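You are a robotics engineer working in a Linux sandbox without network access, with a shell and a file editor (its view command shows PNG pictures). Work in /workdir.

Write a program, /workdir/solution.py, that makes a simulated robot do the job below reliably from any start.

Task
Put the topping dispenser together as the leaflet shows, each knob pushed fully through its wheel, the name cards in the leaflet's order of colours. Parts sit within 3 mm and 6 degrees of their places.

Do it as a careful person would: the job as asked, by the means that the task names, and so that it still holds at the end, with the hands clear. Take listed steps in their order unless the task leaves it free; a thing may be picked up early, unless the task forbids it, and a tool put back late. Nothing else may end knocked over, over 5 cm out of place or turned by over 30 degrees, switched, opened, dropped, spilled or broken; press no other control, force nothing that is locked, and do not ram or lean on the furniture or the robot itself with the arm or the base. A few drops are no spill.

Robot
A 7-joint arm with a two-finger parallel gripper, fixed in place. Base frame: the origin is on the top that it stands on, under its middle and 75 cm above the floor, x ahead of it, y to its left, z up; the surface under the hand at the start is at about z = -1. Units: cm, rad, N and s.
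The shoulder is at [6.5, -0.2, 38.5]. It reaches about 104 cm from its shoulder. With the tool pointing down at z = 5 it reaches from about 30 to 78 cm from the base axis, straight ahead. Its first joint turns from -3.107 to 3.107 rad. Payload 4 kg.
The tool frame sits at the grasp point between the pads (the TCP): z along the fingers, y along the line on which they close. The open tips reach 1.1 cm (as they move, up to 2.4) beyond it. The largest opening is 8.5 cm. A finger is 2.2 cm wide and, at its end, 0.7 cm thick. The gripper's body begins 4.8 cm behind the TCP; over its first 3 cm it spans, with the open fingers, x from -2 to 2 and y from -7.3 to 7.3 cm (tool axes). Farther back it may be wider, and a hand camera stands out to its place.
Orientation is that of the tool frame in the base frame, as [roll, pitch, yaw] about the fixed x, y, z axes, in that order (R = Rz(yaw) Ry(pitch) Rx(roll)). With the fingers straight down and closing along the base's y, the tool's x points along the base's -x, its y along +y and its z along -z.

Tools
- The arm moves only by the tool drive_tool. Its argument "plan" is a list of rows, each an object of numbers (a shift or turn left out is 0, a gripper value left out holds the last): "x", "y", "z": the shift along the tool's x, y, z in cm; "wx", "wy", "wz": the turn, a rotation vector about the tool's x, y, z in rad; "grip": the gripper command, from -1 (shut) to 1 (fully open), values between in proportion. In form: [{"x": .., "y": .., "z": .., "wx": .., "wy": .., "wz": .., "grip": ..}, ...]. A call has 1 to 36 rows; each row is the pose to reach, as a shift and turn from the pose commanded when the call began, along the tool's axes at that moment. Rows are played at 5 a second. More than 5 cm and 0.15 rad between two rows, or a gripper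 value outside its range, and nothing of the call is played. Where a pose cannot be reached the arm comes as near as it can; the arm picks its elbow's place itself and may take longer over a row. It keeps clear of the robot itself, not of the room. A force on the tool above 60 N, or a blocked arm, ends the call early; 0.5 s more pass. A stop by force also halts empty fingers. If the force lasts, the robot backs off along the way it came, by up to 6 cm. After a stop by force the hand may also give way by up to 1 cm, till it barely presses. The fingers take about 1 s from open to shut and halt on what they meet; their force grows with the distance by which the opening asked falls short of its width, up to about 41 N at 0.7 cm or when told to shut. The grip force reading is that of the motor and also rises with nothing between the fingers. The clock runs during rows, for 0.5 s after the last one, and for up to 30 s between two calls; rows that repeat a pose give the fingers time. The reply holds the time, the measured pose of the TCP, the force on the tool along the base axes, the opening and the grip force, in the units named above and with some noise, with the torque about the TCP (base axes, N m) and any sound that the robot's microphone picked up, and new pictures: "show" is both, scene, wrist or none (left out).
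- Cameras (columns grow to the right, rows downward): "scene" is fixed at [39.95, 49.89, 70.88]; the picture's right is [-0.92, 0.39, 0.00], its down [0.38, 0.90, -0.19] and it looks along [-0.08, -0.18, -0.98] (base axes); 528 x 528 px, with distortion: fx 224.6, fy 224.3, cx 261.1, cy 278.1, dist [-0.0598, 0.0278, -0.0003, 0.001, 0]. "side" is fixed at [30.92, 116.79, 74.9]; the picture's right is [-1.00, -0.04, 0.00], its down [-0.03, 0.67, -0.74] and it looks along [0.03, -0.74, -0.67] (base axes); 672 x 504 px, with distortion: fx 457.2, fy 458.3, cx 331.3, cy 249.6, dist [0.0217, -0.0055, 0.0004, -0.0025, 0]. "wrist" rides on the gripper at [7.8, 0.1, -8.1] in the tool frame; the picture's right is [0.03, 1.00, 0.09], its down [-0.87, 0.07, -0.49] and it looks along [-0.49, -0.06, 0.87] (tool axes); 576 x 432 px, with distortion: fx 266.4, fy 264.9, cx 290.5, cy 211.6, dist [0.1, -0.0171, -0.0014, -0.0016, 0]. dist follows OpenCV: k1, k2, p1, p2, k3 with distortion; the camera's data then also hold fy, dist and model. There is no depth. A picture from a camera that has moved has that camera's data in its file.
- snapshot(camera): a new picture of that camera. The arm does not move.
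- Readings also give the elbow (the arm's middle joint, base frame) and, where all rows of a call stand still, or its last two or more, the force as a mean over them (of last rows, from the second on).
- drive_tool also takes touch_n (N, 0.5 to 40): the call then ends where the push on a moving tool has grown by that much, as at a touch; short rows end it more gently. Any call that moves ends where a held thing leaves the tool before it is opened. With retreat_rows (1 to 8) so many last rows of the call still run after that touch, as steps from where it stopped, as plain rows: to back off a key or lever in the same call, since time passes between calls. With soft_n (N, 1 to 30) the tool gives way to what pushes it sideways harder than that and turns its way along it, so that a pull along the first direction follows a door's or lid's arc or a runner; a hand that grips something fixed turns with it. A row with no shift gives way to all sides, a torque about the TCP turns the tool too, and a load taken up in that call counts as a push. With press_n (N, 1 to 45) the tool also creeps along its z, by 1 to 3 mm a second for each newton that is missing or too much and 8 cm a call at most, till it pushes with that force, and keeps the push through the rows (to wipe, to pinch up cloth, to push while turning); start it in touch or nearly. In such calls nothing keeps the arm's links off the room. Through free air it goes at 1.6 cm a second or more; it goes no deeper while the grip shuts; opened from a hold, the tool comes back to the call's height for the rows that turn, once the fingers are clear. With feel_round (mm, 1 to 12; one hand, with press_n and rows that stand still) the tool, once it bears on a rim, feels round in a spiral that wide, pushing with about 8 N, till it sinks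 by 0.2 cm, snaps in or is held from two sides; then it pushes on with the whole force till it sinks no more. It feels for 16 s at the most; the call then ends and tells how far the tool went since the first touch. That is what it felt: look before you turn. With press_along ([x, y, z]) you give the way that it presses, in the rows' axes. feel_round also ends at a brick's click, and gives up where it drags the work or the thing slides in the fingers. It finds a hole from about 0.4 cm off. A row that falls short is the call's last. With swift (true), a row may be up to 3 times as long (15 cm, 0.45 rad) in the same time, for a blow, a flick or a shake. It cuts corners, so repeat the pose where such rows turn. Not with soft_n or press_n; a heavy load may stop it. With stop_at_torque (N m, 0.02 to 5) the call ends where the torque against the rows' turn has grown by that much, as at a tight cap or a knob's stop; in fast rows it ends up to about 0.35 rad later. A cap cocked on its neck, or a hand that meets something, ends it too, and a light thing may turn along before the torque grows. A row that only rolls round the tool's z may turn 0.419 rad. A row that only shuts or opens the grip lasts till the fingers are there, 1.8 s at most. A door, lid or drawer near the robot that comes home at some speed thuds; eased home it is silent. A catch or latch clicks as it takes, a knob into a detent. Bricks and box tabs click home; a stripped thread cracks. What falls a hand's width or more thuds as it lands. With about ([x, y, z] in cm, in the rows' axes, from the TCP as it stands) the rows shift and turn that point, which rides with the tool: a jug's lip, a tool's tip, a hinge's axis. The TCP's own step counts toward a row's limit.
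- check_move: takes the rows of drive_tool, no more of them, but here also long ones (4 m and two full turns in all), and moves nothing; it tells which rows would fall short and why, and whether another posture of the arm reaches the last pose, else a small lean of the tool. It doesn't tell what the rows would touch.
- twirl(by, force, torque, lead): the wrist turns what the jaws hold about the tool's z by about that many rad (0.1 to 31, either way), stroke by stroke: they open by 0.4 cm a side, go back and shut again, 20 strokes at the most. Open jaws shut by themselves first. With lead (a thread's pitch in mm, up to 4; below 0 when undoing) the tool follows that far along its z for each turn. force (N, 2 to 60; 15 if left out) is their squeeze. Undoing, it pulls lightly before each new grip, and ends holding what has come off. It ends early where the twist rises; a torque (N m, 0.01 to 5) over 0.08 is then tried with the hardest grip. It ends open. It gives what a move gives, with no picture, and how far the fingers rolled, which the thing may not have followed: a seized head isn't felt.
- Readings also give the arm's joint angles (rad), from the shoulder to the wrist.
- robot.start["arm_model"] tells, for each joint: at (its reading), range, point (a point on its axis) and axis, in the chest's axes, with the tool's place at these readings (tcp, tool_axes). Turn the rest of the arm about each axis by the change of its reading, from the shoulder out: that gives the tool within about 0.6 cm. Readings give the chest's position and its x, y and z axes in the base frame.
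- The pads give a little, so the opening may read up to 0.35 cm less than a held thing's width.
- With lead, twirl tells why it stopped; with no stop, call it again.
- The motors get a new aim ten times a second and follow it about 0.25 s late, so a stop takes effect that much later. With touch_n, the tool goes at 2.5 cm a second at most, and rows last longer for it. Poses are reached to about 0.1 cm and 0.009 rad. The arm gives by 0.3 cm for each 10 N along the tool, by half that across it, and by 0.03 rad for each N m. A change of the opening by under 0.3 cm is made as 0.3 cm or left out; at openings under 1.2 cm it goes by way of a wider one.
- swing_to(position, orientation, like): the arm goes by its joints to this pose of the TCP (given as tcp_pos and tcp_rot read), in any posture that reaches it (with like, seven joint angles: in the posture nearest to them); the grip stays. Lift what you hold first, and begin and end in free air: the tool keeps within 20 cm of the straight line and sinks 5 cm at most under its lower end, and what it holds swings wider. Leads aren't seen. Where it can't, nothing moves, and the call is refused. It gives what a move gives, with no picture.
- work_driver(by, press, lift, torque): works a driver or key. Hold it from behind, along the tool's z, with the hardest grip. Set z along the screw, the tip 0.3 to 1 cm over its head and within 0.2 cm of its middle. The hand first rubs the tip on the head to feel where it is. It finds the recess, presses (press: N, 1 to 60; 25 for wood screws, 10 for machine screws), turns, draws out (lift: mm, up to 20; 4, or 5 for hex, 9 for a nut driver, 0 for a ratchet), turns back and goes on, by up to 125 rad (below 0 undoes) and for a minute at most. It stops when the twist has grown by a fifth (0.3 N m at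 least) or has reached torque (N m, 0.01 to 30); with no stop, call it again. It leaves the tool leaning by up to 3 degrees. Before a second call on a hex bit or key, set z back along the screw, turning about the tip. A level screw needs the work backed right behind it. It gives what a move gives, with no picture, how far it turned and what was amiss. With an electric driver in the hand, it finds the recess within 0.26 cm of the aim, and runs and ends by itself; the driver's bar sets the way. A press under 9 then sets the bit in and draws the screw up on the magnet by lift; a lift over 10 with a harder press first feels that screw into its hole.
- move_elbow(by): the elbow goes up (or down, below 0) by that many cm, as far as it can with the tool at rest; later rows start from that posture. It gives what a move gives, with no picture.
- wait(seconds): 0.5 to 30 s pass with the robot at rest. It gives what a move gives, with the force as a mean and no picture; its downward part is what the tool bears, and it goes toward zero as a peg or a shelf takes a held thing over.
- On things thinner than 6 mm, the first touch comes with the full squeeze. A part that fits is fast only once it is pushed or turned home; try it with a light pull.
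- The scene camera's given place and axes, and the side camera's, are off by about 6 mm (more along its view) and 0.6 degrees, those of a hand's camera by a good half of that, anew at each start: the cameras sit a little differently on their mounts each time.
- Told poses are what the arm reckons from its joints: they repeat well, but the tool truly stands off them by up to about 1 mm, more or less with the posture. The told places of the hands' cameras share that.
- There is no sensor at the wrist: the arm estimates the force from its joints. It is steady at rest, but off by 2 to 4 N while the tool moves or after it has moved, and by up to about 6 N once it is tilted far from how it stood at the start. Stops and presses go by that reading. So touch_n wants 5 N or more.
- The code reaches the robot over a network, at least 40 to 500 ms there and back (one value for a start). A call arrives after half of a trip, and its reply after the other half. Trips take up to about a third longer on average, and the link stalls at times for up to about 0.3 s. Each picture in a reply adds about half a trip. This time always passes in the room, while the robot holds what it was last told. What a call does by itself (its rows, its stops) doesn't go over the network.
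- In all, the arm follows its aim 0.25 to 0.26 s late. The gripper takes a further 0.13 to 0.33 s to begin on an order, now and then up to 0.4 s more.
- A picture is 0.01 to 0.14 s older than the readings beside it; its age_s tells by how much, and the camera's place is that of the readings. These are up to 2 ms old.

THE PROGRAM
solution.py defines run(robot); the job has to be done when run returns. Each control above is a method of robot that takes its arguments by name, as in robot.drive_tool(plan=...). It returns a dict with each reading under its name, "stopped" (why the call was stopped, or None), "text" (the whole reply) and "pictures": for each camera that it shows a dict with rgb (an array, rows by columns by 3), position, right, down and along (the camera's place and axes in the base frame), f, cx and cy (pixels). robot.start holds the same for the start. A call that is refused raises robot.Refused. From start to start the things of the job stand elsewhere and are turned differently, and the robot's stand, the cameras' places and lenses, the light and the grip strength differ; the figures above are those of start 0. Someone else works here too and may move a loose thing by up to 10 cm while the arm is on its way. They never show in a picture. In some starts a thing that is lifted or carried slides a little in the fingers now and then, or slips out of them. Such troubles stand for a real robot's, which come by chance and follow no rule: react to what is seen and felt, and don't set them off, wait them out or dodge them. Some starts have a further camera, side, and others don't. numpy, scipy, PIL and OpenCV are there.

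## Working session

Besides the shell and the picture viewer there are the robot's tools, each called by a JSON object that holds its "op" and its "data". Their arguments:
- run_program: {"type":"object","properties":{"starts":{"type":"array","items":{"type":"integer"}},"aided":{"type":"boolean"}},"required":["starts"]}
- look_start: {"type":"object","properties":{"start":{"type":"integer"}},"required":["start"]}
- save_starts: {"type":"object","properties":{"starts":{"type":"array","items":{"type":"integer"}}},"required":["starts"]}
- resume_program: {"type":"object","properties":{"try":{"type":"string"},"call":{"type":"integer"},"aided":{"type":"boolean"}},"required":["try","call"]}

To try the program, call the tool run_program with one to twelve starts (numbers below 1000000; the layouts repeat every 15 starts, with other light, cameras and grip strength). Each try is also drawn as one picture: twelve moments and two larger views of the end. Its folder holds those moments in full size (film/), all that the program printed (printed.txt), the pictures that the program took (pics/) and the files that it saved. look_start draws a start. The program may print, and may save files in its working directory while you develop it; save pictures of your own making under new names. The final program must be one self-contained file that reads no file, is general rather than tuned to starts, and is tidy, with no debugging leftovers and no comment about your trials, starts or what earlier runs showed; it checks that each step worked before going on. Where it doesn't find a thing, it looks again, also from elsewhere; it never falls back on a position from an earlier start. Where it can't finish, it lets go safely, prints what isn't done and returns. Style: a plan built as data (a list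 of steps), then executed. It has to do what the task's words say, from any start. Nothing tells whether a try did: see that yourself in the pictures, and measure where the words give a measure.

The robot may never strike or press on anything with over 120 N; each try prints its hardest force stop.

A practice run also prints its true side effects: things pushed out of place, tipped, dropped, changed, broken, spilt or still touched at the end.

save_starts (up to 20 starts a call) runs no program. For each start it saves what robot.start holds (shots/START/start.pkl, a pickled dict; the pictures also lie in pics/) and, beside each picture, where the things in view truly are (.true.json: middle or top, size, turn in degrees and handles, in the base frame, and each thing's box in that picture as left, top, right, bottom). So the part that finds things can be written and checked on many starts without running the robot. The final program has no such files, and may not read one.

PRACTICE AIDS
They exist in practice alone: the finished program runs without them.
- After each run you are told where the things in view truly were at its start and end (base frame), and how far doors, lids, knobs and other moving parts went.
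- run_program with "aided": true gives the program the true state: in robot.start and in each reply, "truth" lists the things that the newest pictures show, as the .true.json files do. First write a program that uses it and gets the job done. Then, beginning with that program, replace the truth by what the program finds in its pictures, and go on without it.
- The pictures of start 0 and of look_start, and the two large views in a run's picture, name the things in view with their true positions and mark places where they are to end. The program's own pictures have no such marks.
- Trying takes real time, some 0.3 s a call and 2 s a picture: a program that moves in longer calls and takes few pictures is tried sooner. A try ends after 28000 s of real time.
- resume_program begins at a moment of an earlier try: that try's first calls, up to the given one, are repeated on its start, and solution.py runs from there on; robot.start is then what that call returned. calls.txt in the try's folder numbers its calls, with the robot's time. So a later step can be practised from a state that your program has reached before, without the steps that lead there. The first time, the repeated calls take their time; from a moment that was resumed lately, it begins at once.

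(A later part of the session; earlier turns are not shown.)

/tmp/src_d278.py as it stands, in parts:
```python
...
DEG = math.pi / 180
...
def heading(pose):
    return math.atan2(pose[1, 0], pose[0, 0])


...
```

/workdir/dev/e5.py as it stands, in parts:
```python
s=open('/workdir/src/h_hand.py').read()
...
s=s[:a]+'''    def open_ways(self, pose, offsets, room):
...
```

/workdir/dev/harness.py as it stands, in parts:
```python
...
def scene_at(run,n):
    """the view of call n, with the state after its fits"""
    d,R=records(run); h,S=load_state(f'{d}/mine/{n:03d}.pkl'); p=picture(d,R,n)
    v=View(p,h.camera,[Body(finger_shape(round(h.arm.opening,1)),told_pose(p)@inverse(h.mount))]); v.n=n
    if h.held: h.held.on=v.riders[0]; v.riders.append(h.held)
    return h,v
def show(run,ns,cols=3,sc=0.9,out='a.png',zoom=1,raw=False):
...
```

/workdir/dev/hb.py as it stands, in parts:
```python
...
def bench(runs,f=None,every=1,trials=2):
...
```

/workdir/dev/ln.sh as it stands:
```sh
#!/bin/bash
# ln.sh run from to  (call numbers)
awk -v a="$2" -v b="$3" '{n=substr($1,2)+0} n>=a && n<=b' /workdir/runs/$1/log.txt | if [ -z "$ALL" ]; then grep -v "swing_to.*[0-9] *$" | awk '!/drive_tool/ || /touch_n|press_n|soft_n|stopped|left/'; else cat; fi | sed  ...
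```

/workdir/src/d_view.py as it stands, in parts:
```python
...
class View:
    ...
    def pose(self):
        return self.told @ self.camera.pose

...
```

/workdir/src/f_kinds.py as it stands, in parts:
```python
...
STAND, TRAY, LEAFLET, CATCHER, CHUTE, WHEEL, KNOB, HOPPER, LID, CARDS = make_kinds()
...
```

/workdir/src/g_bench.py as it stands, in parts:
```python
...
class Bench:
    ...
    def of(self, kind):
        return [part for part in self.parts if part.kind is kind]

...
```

```bash
cd /workdir; cat src/f_kinds.py | sed -n 1,184p; grep -n "def stand" -A32 src/c_parts.py
```

```text
# ----------------------------------------------------------------------------------------------
# How each kind of thing lies, is taken and goes in
# ----------------------------------------------------------------------------------------------

@dataclass(eq=False)
class Grasp:
    pose: np.ndarray  # of the tool, in the thing's frame
    width: float  # on which the fingers close
    opening: float  # with which they come
    cost: float  # 0.5 or more for a grasp that serves only to lay the thing down another way


def pinches(contact, across, width, opening, depth, leans, copies=(np.eye(4),), cost=0.0, aside=0.0):
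    """Grasps that close along across on a contact, which then lies depth behind the fingertips, and aside.

    The fingers point down, leaned about the line on which they close by each of the leans (degrees).
    """
    grasps = []
    for lean, side, copy in itertools.product(leans, (1, -1), copies):
        along = rotation(across * lean * DEG) @ -Z
        axes = np.c_[np.cross(side * across, along), side * across, along]
        pose = frame(contact - (tip_reach(width) - depth) * along, axes)
        grasps.append(Grasp(copy @ pose @ shift(-aside), width, opening, cost))
    return grasps


def pokes(contact, leans):
    """Tool poses at which the edge of the shut fingertips, leading along y, touches a contact."""
    edge = np.array([1.1, 0, tip_reach(0) - 0.45])
    return [frame(contact) @ turn(X, lean * DEG) @ turn(Z, math.pi / 2) @ POINTING_DOWN @ frame(-edge) @ side
            for lean in leans for side in turns(Z, 2)]


def lying(shape, *attitudes):
    """Each attitude, raised so that the shape rests on z = 0."""
    return [moved(attitude, -Z * apply(attitude, shape.corners)[:, 2].min()) for attitude in attitudes]


def both(first, second):
    return [a @ b for a in first for b in second]


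def card_grasps():
    """A card is taken by its edges, upright or off the table, or where these can't be reached, by its faces."""
    def depth(lean):
        """With it the fingers just clear the table that the card lies on."""
        sine, cosine = abs(math.sin(lean * DEG)), math.cos(lean * DEG)
        return (0.08 - max(0.65 * sine, 1.1 * sine - 0.45 * cosine)) / cosine

    faces = both(turns(Z, 2), [shift(z=1.7) @ turn(X, math.pi / 2)])
    grasps = pinches(2.75 * Z, X, 5.6, 6.4, 0.7, [side * lean for lean in range(33, 60, 5) for side in (-1, 1)])
    grasps += pinches(2.75 * Z, X, 5.6, 6.4, 0.7, range(-25, 26, 10), cost=0.5)  # too steep to pass the hoppers
    for lean, height in ((35, 1.05), (45, 1.55), (55, 1.9)):
        grasps += pinches(height * Z, X, 5.6, 6.4, depth(90 - lean), (-lean, lean), cost=0.4)
    for lean, off in itertools.product((0, 25, -25), (0, 0.9, -0.9)):
        for contact, across, width in ((off * Y, X, 5.6), (2 * off * X, Y, 3.4)):
            grasps += pinches(contact, across, width, width + 0.8, depth(lean), [lean], faces, cost=0.5 + abs(off))
    return grasps + pinches(2.9 * Z, Y, 0.4, 2.0, 0.5, (-20, 0, 20), cost=1.0)


@dataclass(eq=False)
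class Kind:
    name: str
    shape: Shape
    hull: Shape  # what others keep clear of
    yaws: range  # degrees at which a search tries it
    rests: list = field(default_factory=lambda: [np.eye(4)])  # how it can lie on the table; the usual way first
    sign: Shape = None  # what a search looks for, if not all of it
    lookalikes: list = field(default_factory=lambda: [np.eye(4)])  # turns that a search doesn't tell apart
    twins: list = field(default_factory=lambda: [np.eye(4)])  # turns that leave it as it is
    glances: int = 2  # in how many views a search tries each spot
    wobble: float = 0.3  # degrees by which it may lie off level
    margin: float = 0.4
    grasps: list = ()
    squeeze: float = 1.0  # cm by which the opening asked falls short of its width
    count: int = 3
    host: "Kind" = None
    seat: tuple = (0, 0, 0)  # its place in the host's frame
    way_in: tuple = (0, 0, 0)  # from where it is let go to where it is just free of the host
    short: tuple = (0, 0, 0)  # from its place to where it is let go; the rest is a push
    play: float = 0.1  # its room to each side as it goes in
    standoff: float = 0.5  # the least distance from the host at which it doesn't hide it
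    twist: float = 0.0  # by how much it is turned to and fro about its y axis as it goes in
    pushes: list = ()  # tool poses at which the shut fingers touch it for that push
    late_grasps: list = ()  # grasps that leave the fingers room to drive it the rest of the way
    last_grasps: list = ()  # grasps that are clear of the host even when it is home, but hold by friction alone
    slack: float = math.inf  # how far it may slide out of the fingers and still be put in

    @property
    def outward(self):
        """The axis of its seat along which it comes out."""
        return unit(np.array(self.way_in, float)).round()


def nearest_twin(kind, pose, goal):
    return min(kind.twins, key=lambda twin: apart(pose @ twin, goal)[1])


def make_kinds():
    quarter, half = math.pi / 2, math.pi
    every_lean, some_leans, upright = range(-180, 180, 15), range(-45, 46, 15), np.eye(4)
    stand = Kind("stand", stand_shape(), Shape([box(17, 4.6, (0, STAND_TOP)), box(17, (-7.2, 0), (6.2, RAIL_TOP)),
                                                box(17, (-7.2, 0), (0, 0.4))]), range(0, 360, 8),
                 lookalikes=both([shift(k * PITCH) for k in (0, -1, 1)], turns(Z, 2)), margin=0.15, count=1)
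    tray = Kind("tray", tray_shape(), tray_shape(), range(0, 360, 10), margin=0.0,
                lookalikes=[upright, shift(y=-11.2) @ turn(Z, half)], count=1)
    leaflet = Kind("leaflet", leaflet_shape(), Shape([prism([(0, 0), (15, 26.3), (20, 26.3), (20, 0)], 0, 20.7)], 2),
                   range(0, 360, 8), sign=leaflet_shape((0, 20.7), (0, 9.5)), glances=3, margin=1.0, count=1)

    catcher = Kind("crumb catcher", catcher_shape(), Shape([box(14.85, 5.6, (0, 1.6))]), range(0, 180, 6),
                   lookalikes=[shift(x) for x in (0, 1, -1, 2, -2)], twins=turns(Z, 2),
                   grasps=pinches(-5.45 * Y + 1.15 * Z, Y, 0.3, 2.4, 0.6, [0, -20, 20], turns(Z, 2)),
                   count=1, host=stand, seat=(0, -2.55, STAND_FLOOR), short=(0, -4.5, 0.2), way_in=(0, -5.7, 1.3),
                   pushes=pokes((0, -5.6, 0.7), [10, 17]), slack=0.5)

    shape = chute_shape()
    walls = (mirrored([box((2.5, 2.8), 2.8, (SPIGOT, CHUTE_TOP))], X)
             + mirrored([box(2.5, (2, 2.8), (SPIGOT, 6.3)), box(2.5, (2.5, 2.8), (6.3, CHUTE_TOP))], Y))
    faces = both(turns(Z, 4), [shift(z=4.1) @ turn(Y, quarter)])
    chute = Kind("chute", shape, Shape(walls + [box(2.1, 1.6, (0, SPIGOT))]), range(0, 360, 15),
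                 lying(shape, upright, turn(X, quarter), turn(Y, quarter), turn(X, half)),
                 lookalikes=turns(Z, 4)[:2], twins=turns(Z, 2),
                 grasps=pinches(4.5 * Z, X, 5.6, 7.2, 1.2, every_lean, turns(Z, 4)[:2])
                 + pinches(2.2 * Z, Y, 5.6, 6.6, 0.6, some_leans, faces, cost=0.5)
                 + pinches(2.65 * Z, X, 5.0, 6.0, 0.45, [0], faces, cost=1.5)
                 + pinches(0.6 * Z, Y, 3.2, 4.4, 0.4, (150, 180, 210), cost=0.5)
                 + pinches(2.65 * X + 6 * Z, X, 0.3, 2.0, 0.8, [0], turns(Z, 2), cost=1.0),
                 host=stand, seat=(0, 0, STAND_TOP - SPIGOT), way_in=(0, 0, SPIGOT))

    shape, faces = wheel_shape(), both(turns(Z, 2), turns(Y, 6))
    wheel = Kind("wheel", shape, Shape([prism(polygon(2.3, 6), 1, 1.85), box(0.8, 2.4, 0.8)]), range(0, 180, 20),
                 lying(shape, upright, turn(X, quarter)), lookalikes=turns(Z, 12)[:6], twins=faces,
                 grasps=pinches(1.95 * Z, X, 2.45, 4.0, 1.5, (-10, 0, 10), turns(Y, 6))
                 + pinches(1.95 * Z, X, 2.45, 4.0, 1.35, (-30, -20, 20, 30), turns(Y, 6))
                 + pinches(1.95 * Z - 1.3 * Y, X, 2.45, 3.4, 1.0, (45, 60, 75, 90, 105), faces, cost=1.0)
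                 + pinches(0 * Z, Y, 4.8, 6.4, 0.9, every_lean, cost=0.5)
                 + pinches(0 * Z, X, 4.6, 6.2, 0.9, every_lean, turns(Y, 3), cost=1.0),
                 host=chute, seat=(0, 0, AXLE_HEIGHT), short=(0, 0, 0.6), way_in=(0, 0, 3.0))

    shape = knob_shape()
    knob = Kind("knob", shape, Shape([prism(polygon(1.7, 8), 1, (-4.35, -2.4)), box(0.5, (-2.4, KNOB_TIP), 0.5)]),
                range(0, 360, 12), lying(shape, turn(X, -11 * DEG), upright, turn(X, quarter)), twins=turns(Y, 6),
                lookalikes=[shift(y=KNOB_HEAD) @ turn(Z, k * 14 * DEG) @ shift(y=-KNOB_HEAD) for k in range(-3, 4)],
                wobble=2.5, margin=0.2,
                grasps=pinches(KNOB_HEAD * Y, Y, 1.95, 3.1, 1.1, [0], turns(Y, 36), aside=1.86)
                + pinches(KNOB_HEAD * Y, X, 3.3, 4.9, 0.5, some_leans, turns(Y, 12), cost=1.0)
                + pinches(0.2 * Y, X, 0.95, 2.2, 0.6, (-40, -20, 0, 25), turns(Y, 12), cost=1.5)
                + pinches(2.4 * Y, X, 0.95, 2.2, 0.35, (-90, -70, -45, -20, 0), turns(Y, 12), cost=2.0),
                host=chute, seat=(0, -2.8 - KNOB_SHOULDER, AXLE_HEIGHT), short=(0, -0.8, 0), way_in=(0, -4.9, 0),
                twist=22 * DEG, slack=0.9,
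                late_grasps=pinches(KNOB_HEAD * Y + 1.3 * Z, Y, 1.95, 3.1, 0.53, [0], turns(Y, 36)),
                last_grasps=pinches((KNOB_HEAD - 0.3) * Y, X, 3.25, 4.6, 1.0, (0, 15, 30), turns(Y, 36)))

    shape = hopper_shape()
    hopper = Kind("hopper", shape, Shape([box(3.25, 3.25, (0, 2)), box(4.3, 4.3, (2, HOPPER_TOP))]), range(0, 360, 15),
                  lying(shape, upright, turn(X, quarter), turn(X, half)), twins=turns(Z, 4), glances=3, margin=0.3,
                  grasps=pinches(-4.15 * Y + 10 * Z, Y, 0.3, 2.6, 1.5, range(-50, 51, 10), turns(Z, 4))
                  + pinches(0 * Z, X, 6.5, 8.0, 0.75, range(90, 271, 15), turns(Z, 4)[:2], cost=1.0),
                  host=chute, seat=(0, 0, CHUTE_TOP - COLLAR_DEPTH), way_in=(0, 0, COLLAR_DEPTH), standoff=3.0)

    shape = lid_shape()
    lid = Kind("lid", shape, Shape([box(4.4, 4.4, (0, 1.3)), box(1.2, 1.2, (1.3, 3.3))]), range(0, 360, 15),
               lying(shape, upright, turn(X, half - 24 * DEG)), twins=turns(Z, 4),
               grasps=pinches(2.7 * Z, X, 2.4, 4.4, 0.85, range(-56, 57, 8), turns(Z, 36)[:18]),
               host=hopper, seat=(0, 0, HOPPER_TOP - LIP), way_in=(0, 0, LIP))

    cards, hull = {}, Shape([box(2.8, 0.2, (0, 1.5)), box(2.1, 0.2, (0, 3.4))], 0.2)
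    for colour, rgb in CARD_COLOURS.items():
        shape = card_shape(rgb)
        cards[colour] = Kind(colour + " card", shape, hull, range(0, 360, 12), lying(shape, turn(X, quarter), upright),
                             twins=turns(Z, 2), margin=0.1, grasps=card_grasps(), squeeze=0.3, count=1,
                             host=stand, seat=(0, SLOT_Y, RAIL_TOP - 1.2), way_in=(0, 0, 1.2), play=0.07)
    return stand, tray, leaflet, catcher, chute, wheel, knob, hopper, lid, cards


STAND, TRAY, LEAFLET, CATCHER, CHUTE, WHEEL, KNOB, HOPPER, LID, CARDS = make_kinds()
STACK, BAYS = (CHUTE, WHEEL, KNOB, HOPPER, LID), (-1, 0, 1)
BEFORE_STAND = Shape([box(17, (-14, -7), (0, 1))])
DOORSTEP = Kind("room to work in", BEFORE_STAND, BEFORE_STAND, range(0))
ROBOT_PIECES = [prism(polygon(11, 12), 2, (-2, 7)), box((-10, 12.5), (-12.5, 21.7), (7, 11)),
                prism(polygon(5.2, 8) + SHOULDER[:2], 2, (11, 33)), prism(polygon(3.5, 8) + (-4.5, 17.2), 2, (11, 90))]
ROBOT = Kind("robot", Shape([Piece(piece.corners, finish=VAGUE) for piece in ROBOT_PIECES]), Shape(ROBOT_PIECES, 2),
             range(0), margin=0.8)
22:def stand_shape():
23-    def strip(y, z, half_gap, *look):
24-        return mirrored([box((PITCH + half_gap, 17), y, z, *look), box((half_gap, PITCH - half_gap), y, z, *look)], X)
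25-
26-    top, rail, slot, inside = (7.76, STAND_TOP), (6.3, RAIL_TOP), (SLOT_Y - 0.26, SLOT_Y + 0.26), (STAND_FLOOR, 7.76)
27-    return Shape([box(17, (-7.12, 4.57), (0.08, STAND_FLOOR), BLACK), box(15.2, (3.2, 4.57), inside, DARK)]
28-                 + mirrored([box((15.2, 17), (-5.45, 4.57), inside, DARK)], X)
29-                 + [box(17, (1.7, 4.57), top, DARK), box(17, (-4.49, -1.7), top, DARK)] + strip(1.7, top, 2.2, DARK)
30-                 + [box(17, (-7.12, slot[0]), rail, STEEL, SHINY), box(17, (slot[1], -4.49), rail, STEEL, SHINY),
31-                    box(17, slot, (6.3, 6.4), BLACK)] + strip(slot, rail, 2.88, STEEL, SHINY)
32-                 + [box(15.1, (-4.4, 3.1), (4.4, 4.5), (0.12, 0.12, 0.12), VAGUE)], 0.5)
33-
34-
35-def catcher_shape():
36-    sides = [box(14.2, (5.3, 5.6), (0, 1.6), WHITE), box((14.55, 14.85), 4.95, (0, 1.6), WHITE)]
37-    return Shape([prism(rounded(14.8, 5.55, 0.8), 2, (0, 0.25), WHITE)] + mirrored(sides[:1], Y)
38-                 + mirrored(sides[1:], X), 0.6)
39-
40-
41-def chute_shape():
42-    walls = (SPIGOT, CHUTE_TOP)
43-    cheek = prism([(2.42, 3), (2.42, 6.3), (1.5, 6.3), (0.86, 5.4), (0.86, 3)], 1, (2.0, 2.5), GREY)
44-    hole = prism(polygon(0.56, 12) + (0, AXLE_HEIGHT), 1, (2.8, 2.81), DARK)
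45-    return Shape(mirrored([box((2.5, 2.8), 2.8, walls, GREY)], X) + mirrored([cheek], X, Y)
46-                 + mirrored([box(2.5, (2.5, 2.8), walls, GREY), box(0.86, (2.0, 2.5), (3, 4.24), GREY), hole], Y)
47-                 + [box(2.5, 2.5, (SPIGOT, 1.9), GREY), box(2.5, 2.5, (1.9, 2), (0.28, 0.29, 0.28)),
48-                    box(1.7, 1.2, (2, 2.01), BLACK), prism(rounded(2.1, 1.6, 0.5), 2, (0.01, SPIGOT), GREY),
49-                    prism(rounded(2.1, 1.6, 0.5), 2, (0, 0.01), DARK)], 0.3, gloom=0.75)
50-
51-
52-def wheel_shape():
53-    return Shape([prism(polygon(0.84, 12), 1, 2.4, RED), prism(polygon(0.52, 6), 1, 2.41, BLACK)]
54-                 + turned([box((0.7, 2.3), 1.85, 0.11, RED)], Y, 6), 0.3)
```

```bash
cd /workdir/dev; python - <<'E'
from harness import *
for run,ns in (('052_start69',(2,4,24,26)),('052_start68',(2,4,6))):
    for n in ns:
        try:
            h,v=scene_at(run,n); st=h.bench.of(STAND)
            print(run,n,[(s.pose[:3,3].round(1),round(heading(s.pose)/DEG)) for s in st])
        except Exception as e: print(n,e)
show('052_start69',[2,4,26,('052_start68',2),('052_start68',4),('052_start68',12)],sc=0.8)
E
```

```text
052_start69 2 []
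052_start69 4 [(array([23.6, 19.1, -0.4]), 79)]
052_start69 24 []
052_start69 26 [(array([23.6, 19.1, -0.4]), 79)]
052_start68 2 []
052_start68 4 [(array([21.1, 34.3, -0.1]), 113)]
052_start68 6 [(array([21.1, 34.3, -0.1]), 113)]
```

View /workdir/v/a.png

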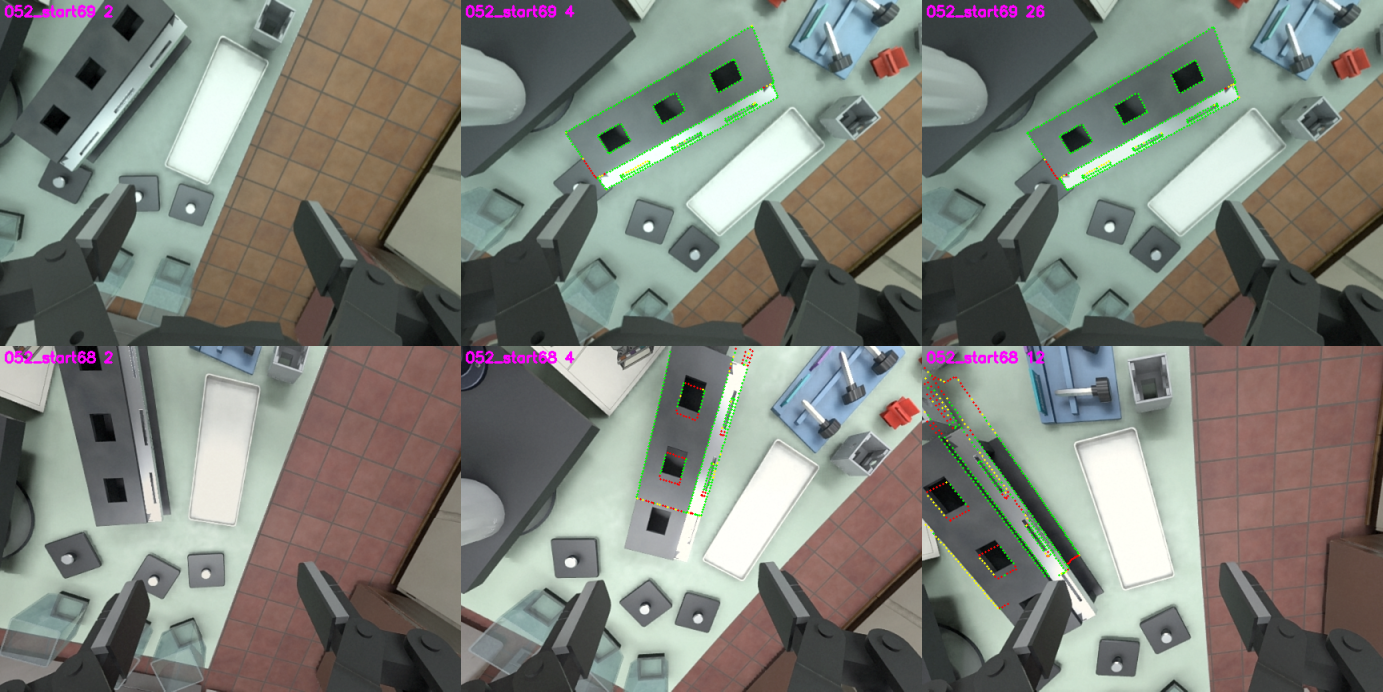

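```bash
cd /workdir; cat src/h_hand.py
```

```text
# ----------------------------------------------------------------------------------------------
# The hand: where it may go, and what its camera sees
# ----------------------------------------------------------------------------------------------

SIGHT = rotation(-15 * DEG * Y) @ Z  # between the fingertips and the top of the picture, in the tool frame
LEANS = [np.eye(4)] + [turn(rotation(Z * way * DEG) @ X, lean * DEG)
                       for lean in (15, 30, 45) for way in range(0, 360, 45)]
ATTITUDES = both(turns(Z, 16), [POINTING_DOWN @ lean for lean in LEANS])


def within_reach(pose):
    """The pose, drawn in or pushed out as far as the arm needs."""
    out = pose[:3, 3] - WRIST_TO_TCP * pose[:3, 2] - SHOULDER
    radius = math.hypot(*out[:2])
    least, most = (math.sqrt(max(stretch ** 2 - out[2] ** 2, 16.0 ** 2)) for stretch in (27.0, 72.0))
    return moved(pose, out * (1, 1, 0) * (clamp(radius, least, most) / radius - 1))


class Hand:
    ROOMY, SAG = 1.5, 1.4

    def __init__(self, robot, bench):
        self.arm, self.bench, self.camera = Arm(robot), bench, Camera()
        self.mount = inverse(self.arm.pose) @ told_pose(robot.start["pictures"]["wrist"])
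        self.held = None

    def gap(self, pose, room, sag=0.0):
        """The room round the hand and what it holds, if that has slid down by sag."""
        gap, held = room.hand_gap(pose, self.arm.opening), self.held
        return gap if held is None else room.gap(moved(pose, -sag * Z) @ held.pose, held.kind.hull, gap)

    def roomy(self, pose, room):
        return self.gap(pose, room, self.SAG) > self.ROOMY - 0.2

    def lowest(self, pose):
        """The height of the lowest point of the hand and what it holds."""
        corners = [hand_shape(round(self.arm.opening, 1)).corners]
        if self.held is not None:
            corners.append(apply(self.held.pose, self.held.kind.hull.corners))
        return apply(pose, np.vstack(corners))[:, 2].min()

    def open_ways(self, pose, offsets, room):
        """The poses at some offsets that a straight way leads to, the roomy ways first."""
        for need in np.unique(np.minimum(self.gap(pose, room), (self.ROOMY, 0.4)))[::-1] - 0.2:
            for end in (within_reach(moved(pose, offset)) for offset in offsets):
                if strain(joints_for(end)) < math.inf and all(self.gap(between, room) > need
                                                              for between in steps_between(pose, end, 2)):
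                    yield end

    def exits(self, pose, height, room, count):
        """Up to count roomy poses at a height that are reached upwards, backwards, or slanting.

        What has just been picked up goes away from the table's edge as it rises.
        """
        rise = height - pose[2, 3]
        if rise < 1:
            return [pose]
        ways = np.vstack([Z, 0.3 * Z - pose[:3, 2], np.c_[polygon(0.45, 8), np.ones(8)]])
        if self.held and pose is self.arm.pose and self.lowest(pose) < self.bench.table + 4:
            ways = np.vstack([Z + self.bench.inland(pose[:3, 3]) / max(rise, 10), ways])
        ends = self.open_ways(pose, ways / ways[:, 2:] * rise, room)
        return list(itertools.islice((end for end in ends if self.roomy(end, room)), count))

    def crossing(self, start, joints, goal, bow):
        """Poses on the way to a goal. The joints move evenly, but what is held goes in a line or a bow if it can."""
        arc = [pose for pose, _ in sweep(start, joints, goal)]
        chord, shares = goal[:3, 3] - start[:3, 3], np.linspace(0, 1, len(arc) + 1)[1:, None]
        points = start[:3, 3] + shares * chord + 2 * bow * np.sqrt(shares * (1 - shares)) * unit(np.cross(Z, chord))
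        line = [within_reach(frame(point, pose[:3, :3])) for point, pose in zip(points, arc)]
        postures = [joints_for(pose) for pose in line]
        smooth = max(map(strain, postures)) < math.inf and np.abs(np.diff([joints, *postures], axis=0)).max() < 1.5
        return (line if self.held and smooth and (not bow or self.bench.under(points)) else arc)[:-1] + [goal]

    def corners(self, start, goal, room):
        """The lowest clear way up, across and down between two poses: its first corner and its crossing."""
        now, least = self.arm.joints, min(self.ROOMY, self.gap(start, room), self.gap(goal, room))
        ways = itertools.product((0, 8, 13, 18, 22, 27, 32, 37, 44), (0, 5, -5, 10, -10) if self.held else (0,))
        exits = functools.cache(lambda z: [self.exits(pose, z, room, 1 + 2 * (z > 40)) for pose in (start, goal)])
        for height, bow in sorted(ways, key=lambda way: max(way[0], goal[2, 3] * bool(way[1])) + 1.1 * abs(way[1])):
            for up, down in itertools.product(*exits(height)):
                across = self.crossing(up, now if up is start else now + wrapped(joints_for(up) - now), down, bow)
                if len(across) < 3:
                    clear = all(self.gap(pose, room) > least - 0.2 for pose in across)
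                else:
                    clear = (min(map(self.lowest, across)) > self.bench.clutter_height(across) + 0.7
                             and all(self.roomy(pose, room) for pose in across))
                if clear:
                    return up, across
        return None

    def route(self, goal):
        """The next corner and the crossing of a clear way to a pose. Under an overhang it leads aside first."""
        room = self.bench.room()
        corners = self.corners(self.arm.pose, goal, room)
        if corners:
            return corners
        for aside in self.open_ways(self.arm.pose, np.c_[polygon(4.5, 8), np.zeros(8)], room):
            if self.corners(aside, goal, room):
                return aside, None
        raise Trouble("there is no clear way for the hand")

    def go(self, goal, before_descent=None):
        arm = self.arm
        up, across = self.route(goal)
        while up is not arm.pose and arm.follow([up]):
            up, across = self.route(goal)
        arrived = up is arm.pose and arm.cross(across)
        if arrived and across[-1] is not goal:
            if before_descent:
                before_descent()
            high = [pose for pose in steps_between(across[-1], goal, 1) if self.lowest(pose) > self.bench.table + 13]
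            arrived = arm.follow(high[-1:], 3) and arm.follow([goal], 3, 1, touch_n=15)
        if not arrived:
            raise Trouble(f"the arm didn't get there ({arm.stopped or 'out of reach'})")

    def look(self):
        picture = self.arm.robot.snapshot(camera="wrist")["pictures"]["wrist"]
        riders = [Body(finger_shape(round(self.arm.opening, 1)), told_pose(picture) @ inverse(self.mount))]
        if self.held is not None:
            self.held.on = riders[0]
            riders.append(self.held)
        return View(picture, self.camera, riders)

    def look_at(self, target, distance, dislike):
        """Looks at a point from the free pose that is least disliked."""
        room, now, options = self.bench.room(), self.arm.joints, []
        for attitude in ATTITUDES:
            pose = moved(attitude, target - attitude[:3, :3] @ (self.mount[:3, 3] + distance * SIGHT))
            joints = joints_for(pose)
            if strain(joints) < math.inf:
                options.append((dislike(pose) + 0.3 * strain(joints) + 0.1 * np.abs(joints - now).max(), pose))
        for _, pose in sorted(options, key=lambda option: option[0]):
            if self.gap(pose, room) > self.ROOMY:
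                self.go(pose)
                return self.look()
        raise Trouble("the camera can't be brought into place")


def along(direction):
    """Dislikes poses by how far their line of sight is from a direction."""
    return lambda pose: np.linalg.norm(pose[:3, :3] @ SIGHT - unit(np.array(direction, float)))


def unlike(earlier, direction=(0, 0, 0)):
    """Dislikes poses by how like they are to one of some earlier ones, and by how far they look off a direction."""
    def contrast(pose, other):
        change = pose - other
        return np.linalg.norm(change[2, :3]) + 0.5 * np.linalg.norm(change[:2, 0]) + np.linalg.norm(change[:2, 2])

    return lambda pose: 3 * along(direction)(pose) - min((contrast(pose, other) for other in earlier), default=0)
```

```bash
cd /workdir/dev; python - <<'E'
from harness import *
show('052_start69',[9,12,16,18,20,22],sc=0.7,raw=True)
E
cd /workdir; grep -v -E "swing_to|drive_tool" runs/052_start78/log.txt | cut -c1-150 | sed -n 1,75p
```

```text
[3 5s]  search stand [([28.0, 13.0, 4.0], 0.86)] cpu 4
[5 11s]   settle stand 0.88 -0.05 -0.20 -0.01 / 0.1 -0.0 0.0
[21 41s]  search leaflet [([3.0, 46.0, 13.0], 0.91)] cpu 14
[40 98s]  search tray [([37.0, 54.0, 1.0], 0.8)] cpu 25
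[40 98s]  search crumb catcher [([49.0, 15.0, 1.0], 0.78)] cpu 33
[40 98s]  search lid [([37.0, -10.0, 2.0], 0.88), ([24.0, -12.0, 1.0], 0.84), ([49.0, -7.0, 2.0], 0.9)] cpu 42
[40 98s]  search chute [([26.0, 39.0, 3.0], 0.84), ([51.0, 46.0, 3.0], 0.81), ([21.0, 49.0, 3.0], 0.77)] cpu 58
[40 98s]  search wheel [([19.0, 62.0, 2.0], 0.88), ([54.0, 58.0, 2.0], 0.89), ([51.0, 39.0, 2.0], 0.81)] cpu 68
[40 98s]  search hopper [([35.0, -22.0, 6.0], 0.68), ([13.0, -22.0, 6.0], 0.68), ([53.0, -23.0, 6.0], 0.62)] cpu 84
[44 138s]  search orange card [([32.0, 46.0, 2.0], 0.93)] cpu 85
[44 138s]  search purple card [([31.0, 62.0, 2.0], 0.89)] cpu 85
[44 138s]  search teal card [([31.0, 54.0, 2.0], 0.91)] cpu 85
[44 138s]  search knob [([39.0, 46.0, 2.0], 0.88), ([37.0, 52.0, 2.0], 0.78), ([37.0, 60.0, 2.0], 0.76)] cpu 91
[46 149s]   settle leaflet 0.91 -0.09 0.04 -0.22 / -0.1 -0.2 -0.0
[46 149s] ('orange', 'purple', 'teal')
[46 149s] STEP 0 crumb catcher (middle) 08:30:19
[48 154s]   stand 0.92 -0.04 0.01 0.00 / 0.0 0.0 0.0
[48 154s]  take crumb catcher [49.3 15.3  0. ] tilt 0 w 0.3
[51 167s]   settle crumb catcher 0.87 -0.08 0.02 -0.01 / -0.3 -0.3 -0.1
[54 175s] TROUBLE in advance it slipped out of the fingers
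[55 177s]  look_again [54.7 15.9  5.5]
[64 199s]   settle lid 0.82 -0.03 -0.02 -0.00 / -0.2 0.1 0.1
[64 199s]   settle wheel 0.8 0.06 0.00 0.01 / -0.1 0.1 -0.1
[64 199s]   settle hopper 0.73 0.04 -0.01 -0.03 / -0.1 -0.1 0.1
[64 199s]  leads crumb catcher 4 [(0.9, [49.5, 15.3, 0.7]), (0.84, [49.5, 15.3, 0.7]), (0.07, [41.4, 4.0, 0.8])] cpu 94
[64 199s]  accept crumb catcher [49.5 15.3  0.7] up [0. 0. 1.]
[66 206s]   stand 0.93 0.02 -0.01 -0.00 / 0.0 -0.0 0.0
[66 206s]  take crumb catcher [49.5 15.3 -0.1] tilt 0 w 0.3
[69 218s]   settle crumb catcher 0.88 0.08 0.01 0.01 / -0.0 0.1 -0.0
[73 227s]   held 0.74 -0.00 0.01 0.00 / 0.1 0.1 0.0
[77 232s]   stand 0.83 0.06 0.06 0.00 / -0.0 -0.0 0.4
[79 234s]   held 0.87 0.00 0.01 0.00 / 0.3 -0.2 0.0
[79 234s]   stand 0.33 0.00 0.00 0.00 / 0.0 0.0 0.0
[81 238s]   held 0.86 -0.00 0.01 0.00 / 0.1 0.0 -0.0
[81 238s]   stand 0.5 -0.00 -0.03 -0.00 / 0.0 0.0 -0.1
[81 238s]  insert tilt 1 [39.23 13.21  3.64]
[83 247s]  inserted crumb catcher (middle) probes 1 [ 0.02  0.05 -0.03]
[89 260s]   stand 0.66 -0.08 -0.04 0.00 / -0.0 0.0 -0.6
[95 278s]   stand 0.85 0.01 0.02 0.02 / -0.0 0.0 0.2
[95 278s]   measure crumb catcher (middle) 0.69 -0.01 -0.19 -0.03 / 1.6 -0.1 -0.2
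[95 278s] STEP 1 lids within reach 08:31:46
[95 278s] STEP 2 chute (left) 08:31:47
[95 278s]  take chute [26.  38.5 -0.1] tilt 15 w 5.6
[100 295s]   settle chute 0.8 0.02 0.02 0.00 / 0.1 -0.1 -0.1
[104 303s]   held 0.66 -0.10 -0.01 0.01 / -0.0 -0.4 -0.0
[108 314s]   held 0.72 -0.00 0.00 -0.01 / 0.1 -0.0 0.1
[108 314s]   stand 0.91 0.03 0.01 -0.02 / 0.0 -0.0 0.0
[110 317s]   held 0.74 0.00 -0.00 -0.01 / 0.0 0.0 0.0
[110 317s]   stand 0.89 0.02 0.02 0.00 / 0.0 -0.0 0.0
[110 317s]  insert tilt 15 [26.69  2.97 12.23]
[112 322s]  inserted chute (left) probes 1 [-0.02  0.07  0.02]
[117 332s]   stand 0.89 -0.03 -0.01 -0.00 / -0.0 0.0 0.0
[117 332s]   measure chute (left) 0.89 0.02 -0.01 0.01 / 0.1 -0.0 0.1
[117 332s] STEP 3 chute (middle) 08:32:30
[117 332s]  take chute [20.8 49.5 -0. ] tilt 15 w 5.6
[123 348s]   settle chute 0.82 -0.03 0.05 0.00 / 0.2 0.1 -0.2
[127 357s]   held 0.67 -0.05 -0.01 0.00 / -0.0 -0.4 0.1
[131 367s]   held 0.75 -0.01 -0.00 0.00 / 0.0 -0.1 0.1
[131 367s]   stand 0.92 -0.01 -0.00 0.00 / -0.0 -0.0 0.0
[133 370s]   held 0.77 -0.00 0.00 -0.00 / 0.0 0.0 0.0
[133 370s]   stand 0.89 0.00 -0.02 -0.00 / 0.0 0.0 0.0
[133 370s]  insert tilt 14 [26.95 13.43 12.2 ]
[135 375s]  inserted chute (middle) probes 1 [0.02 0.08 0.02]
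[140 385s]   stand 0.88 -0.02 0.01 0.01 / -0.0 -0.0 0.0
[140 385s]   measure chute (middle) 0.91 0.01 -0.02 0.01 / 0.1 0.0 0.3
[140 385s] STEP 4 chute (right) 08:33:12
[140 385s]  take chute [51.5 46.5 -0. ] tilt 0 w 5.6
[143 391s]   settle chute 0.89 -0.02 -0.02 -0.00 / 0.1 0.1 -0.2
[147 400s]   held 0.66 -0.06 -0.01 -0.01 / 0.0 -0.5 -0.1
[151 409s]   held 0.78 -0.00 0.00 -0.00 / 0.1 -0.2 -0.0
[151 409s]   stand 0.78 -0.02 -0.03 -0.00 / 0.0 -0.0 -0.0
[153 412s]   held 0.8 -0.00 -0.00 0.00 / 0.0 -0.0 0.0
[153 412s]   stand 0.83 -0.01 0.00 0.00 / -0.0 -0.0 0.1
[153 412s]  insert tilt 1 [27.05 23.97 12.27]
[155 417s]  inserted chute (right) probes 1 [-0.05  0.03  0.01]
```

View /workdir/v/a.png

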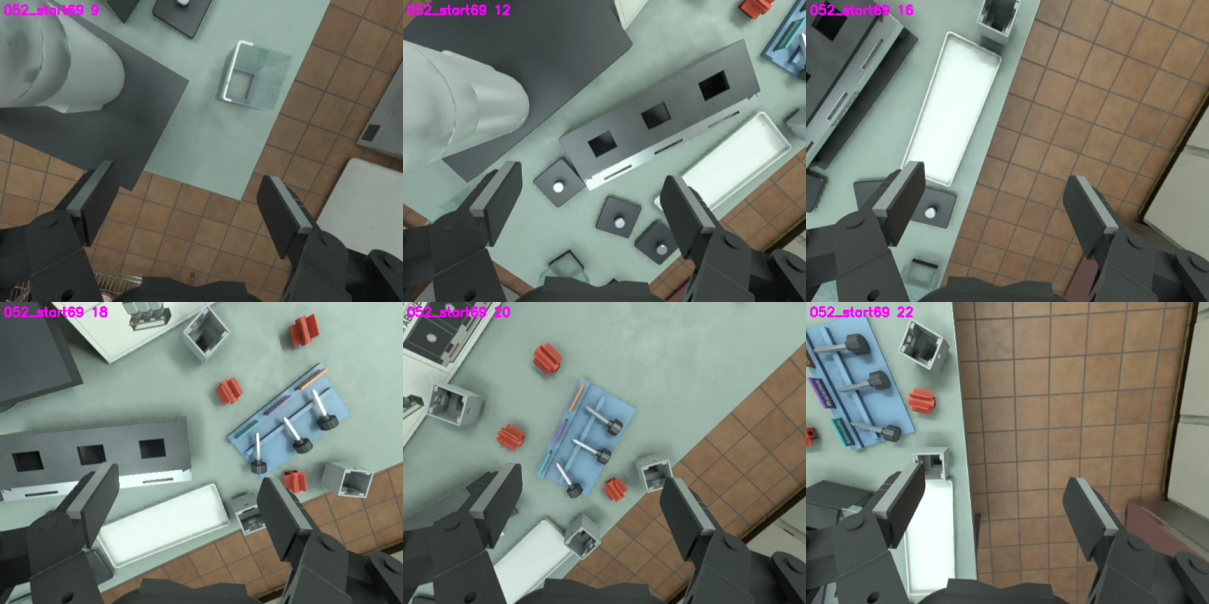

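```bash
cd /workdir; grep STEP runs/052_start78/log.txt | tail -9; W=170 ALL=1 dev/ln.sh 052_start78 722 782
```

```text
[556 1554s] STEP 12 hoppers within reach 09:06:41
[556 1554s] STEP 13 hopper (right) 09:06:41
[580 1610s] STEP 14 hopper (middle) 09:07:35
[602 1667s] STEP 15 hopper (left) 09:08:28
[624 1712s] STEP 16 lid (right) 09:09:13
[646 1772s] STEP 17 lid (middle) 09:10:05
[669 1825s] STEP 18 lid (left) 09:10:54
[691 1875s] STEP 19 orange card (left) 09:11:40
[716 1931s] STEP 20 purple card (middle) 09:12:50
[722 2 [30.74 61.58 4.19] F [0.5, -0.6, 2.3] w 5.62 17.8 
[723 5 [30.77 61.62 6.69] F [1.1, 0.5, -1.1] w 5.62 18.0 
[724 held 0.74 -0.29 0.01 0.06 / 0 13.6 -0.0
[725 3 [32.17 60.91 18.04] F [0.3, -0.6, 0.1] w 5.62 17.9 
[726 31 [39.18 18.92 18.02] F [1.0, 1.9, -1.6] w 5.62 17.9 
[727 5 [36.44 13.17 18.05] F [0.0, 1.2, -0.9] w 5.62 18.1 
[728 swing_to 0 [36.53 13.19 17.99] F [0.6, -0.1, -1.7] w 5.62 18.3 
[729 stand 0.8 -0.05 -0.02 0.01 / 0 0 0.1
[730 1 [35.99 13.21 17.27] F [1.9, 0.5, -0.1] w 5.62 17.6 
[731 3 t15 [33.8 13.29 14.34] F [0.4, 1.8, 1.6] w 5.62 18.4 
[732 held 0.72 -0.03 -0.01 0.04 / 0 -0.8 -0.0
[732 stand 0.86 -0.02 -0.01 0.01 / 0 0 -0.0
[733 3 t9 [33.92 13.2 11.93] F [-0.8, -0.7, 0.2] w 5.62 18.0 
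[734 held 0.71 -0.01 0.01 0.02 / 0 -0.6 0.0
[734 stand 0.81 0 -0.03 0 / 0 0 -0.0
[734 insert tilt 45 [33.94 13.22 10.21]
[735 2 [33.92 13.2 11.83] F [-0.4, 0.0, -0.4] w 5.62 18.1 
[736 8 t8 [33.95 13.22 11.45] F [1.7, 1.0, 0.0] w 5.62 18.0 stopped in row 5: TOUCH
[737 3 [33.95 13.19 11.93] F [1.1, 1.4, -1.9] w 5.62 17.3 
[738 held 0.71 -0.01 0 0.01 / 0 -0.3 0.0
[738 stand 0.82 0.02 -0.01 0 / 0 0 0.1
[739 2 [33.94 13.2 11.79] F [0.3, 0.4, -1.0] w 5.62 18.4 
[740 8 t8 [33.91 13.23 11.45] F [1.2, 0.5, -0.3] w 5.62 17.6 stopped in row 5: TOUCH
[741 3 [34.05 13.26 11.93] F [-0.2, 0.1, -2.5] w 5.62 17.7 
[742 held 0.77 0 0 0 / 0 -0.1 -0.0
[742 stand 0.82 0.02 0.01 0 / 0 0.0 0.0
[743 2 [34.01 13.23 11.8 ] F [0.0, 0.3, -1.9] w 5.62 17.6 
[744 8 t8 [34.03 13.25 11.46] F [0.4, 1.6, 1.3] w 5.62 17.7 stopped in row 4: TOUCH
[745 3 [34.01 13.27 11.88] F [0.7, -1.5, -0.6] w 5.62 18.2 
[746 held 0.71 0 0 0 / 0 0 -0.0
[746 stand 0.83 0 0 0 / 0 0.0 -0.0
[747 2 [34. 13.26 11.87] F [0.7, -1.5, -0.6] w 5.62 17.2 
[748 8 t8 [34.08 13.26 11.48] F [0.9, -0.5, 0.1] w 5.62 18.4 stopped in row 5: TOUCH
[749 3 [33.98 13.29 11.93] F [1.0, 1.7, -2.4] w 5.62 18.3 
[750 held 0.79 -0.01 0 0 / 0 0 0.0
[750 stand 0.83 0 0 0 / 0 0.0 -0.0
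[751 2 [33.94 13.16 11.8 ] F [0.3, 1.7, -2.5] w 5.62 18.2 
[752 9 t8 [34.01 13.17 11.47] F [0.6, 0.2, 0.1] w 5.62 18.1 stopped in row 5: TOUCH
[753 3 [33.96 13.2 11.92] F [1.6, -0.5, -1.3] w 5.62 18.2 
[754 held 0.77 0 0 0 / 0 0 -0.0
[754 stand 0.81 -0.03 0.01 0 / 0 0 0.0
[755 2 [33.9 13.36 11.79] F [2.4, -0.3, -1.0] w 5.62 17.8 
[756 8 t8 [33.97 13.34 11.45] F [1.3, 1.5, 1.5] w 5.62 18.1 stopped in row 5: TOUCH
[757 3 [33.97 13.21 11.86] F [2.3, 2.3, -1.3] w 5.62 17.9 
[758 held 0.67 0 0 0 / 0 -0.1 0.0
[758 stand 0.81 0 -0.05 -0.01 / 0 0.0 -0.0
[759 2 [33.89 13.27 11.78] F [1.9, 1.7, -0.7] w 5.62 18.4 
[760 8 t8 [33.96 13.26 11.47] F [0.2, 2.2, 0.7] w 5.62 18.4 stopped in row 5: TOUCH
[761 3 [34. 13.23 11.89] F [0.5, 3.0, -0.8] w 5.62 17.9 
[762 held 0.75 0 0 0 / 0 0 0.0
[762 stand 0.82 0 0 0 / 0 0 -0.0
[763 2 [34.1 13.17 11.77] F [0.3, 2.3, -0.4] w 5.62 18.0 
[764 9 t8 [34.12 13.1 11.46] F [0.3, 3.0, 0.2] w 5.62 17.8 stopped in row 5: TOUCH
[765 3 [34.05 13.24 11.92] F [0.1, 0.9, -1.5] w 5.62 18.0 
[766 held 0.76 0 0 0 / 0 0 0.0
[766 stand 0.82 0 0.05 0.01 / 0 0 0.1
[767 2 [34.08 13.33 11.78] F [0.6, 1.3, -1.4] w 5.62 17.7 
[768 9 t8 [34.09 13.36 11.44] F [1.2, 0.1, -0.1] w 5.62 18.0 stopped in row 5: TOUCH
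[769 3 [34.01 13.26 11.88] F [0.5, 1.5, -1.5] w 5.62 18.1 
[770 held 0.73 0 0 0 / 0 0 0.0
[770 stand 0.81 0 0 0 / 0 0 0.0
[771 2 [34.07 13.23 11.79] F [0.4, 2.5, -0.6] w 5.62 18.3 
[772 9 t8 [34.14 13.2 11.46] F [1.5, 1.7, 0.7] w 5.62 17.6 stopped in row 5: TOUCH
[773 3 [34. 13.23 11.89] F [2.2, 0.2, 0.2] w 5.62 17.5 
[774 held 0.76 0 0 0 / 0 0.1 -0.0
[774 stand 0.82 0 0 0 / 0 0 0.0
[774 TROUBLE in insert it didn't go in
[774 lay_down [ 46.7 -22.2 -0. ]
[775 36 [50.33 -5.39 8.62] F [-0.9, 1.8, 0.5] w 5.62 17.6 
[776 24 [ 45.65 -22.2 6.65] F [2.0, 1.4, -1.1] w 5.62 17.6 
[777 36 [25.13 -3.44 2.94] F [-0.6, 0.6, 6.2] w 5.5 1.0 stopped in row 25: the held thing left the tool; the commanded pose is now the measured one
[777 TROUBLE in go the arm didn't get there (stopped in row 25: the held thing left the tool; the commanded pose is now the measured one)
[777 lay_down [ 46.7 -22.2 -0. ]
[778 3 [25.88 -8.79 13.76] F [0.1, 1.6, 0.1] w 5.3 0.1 
[778 TROUBLE in go it slipped out of the fingers
[779 2 [25.89 -8.78 13.86] F [0.3, 0.6, 0.4] w 6.51 0.1 
[779 TROUBLE in advance it wasn't found
[779 look_again [25.9 -8.8 13.9]
[780 3 [26.92 -9. 22.83] F [0.8, 1.8, 0.2] w 6.51 0.1 
[781 swing_to 0 [32.03 -9.43 24.11] F [-0.7, 0.9, -2.1] w 6.51 0 
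```

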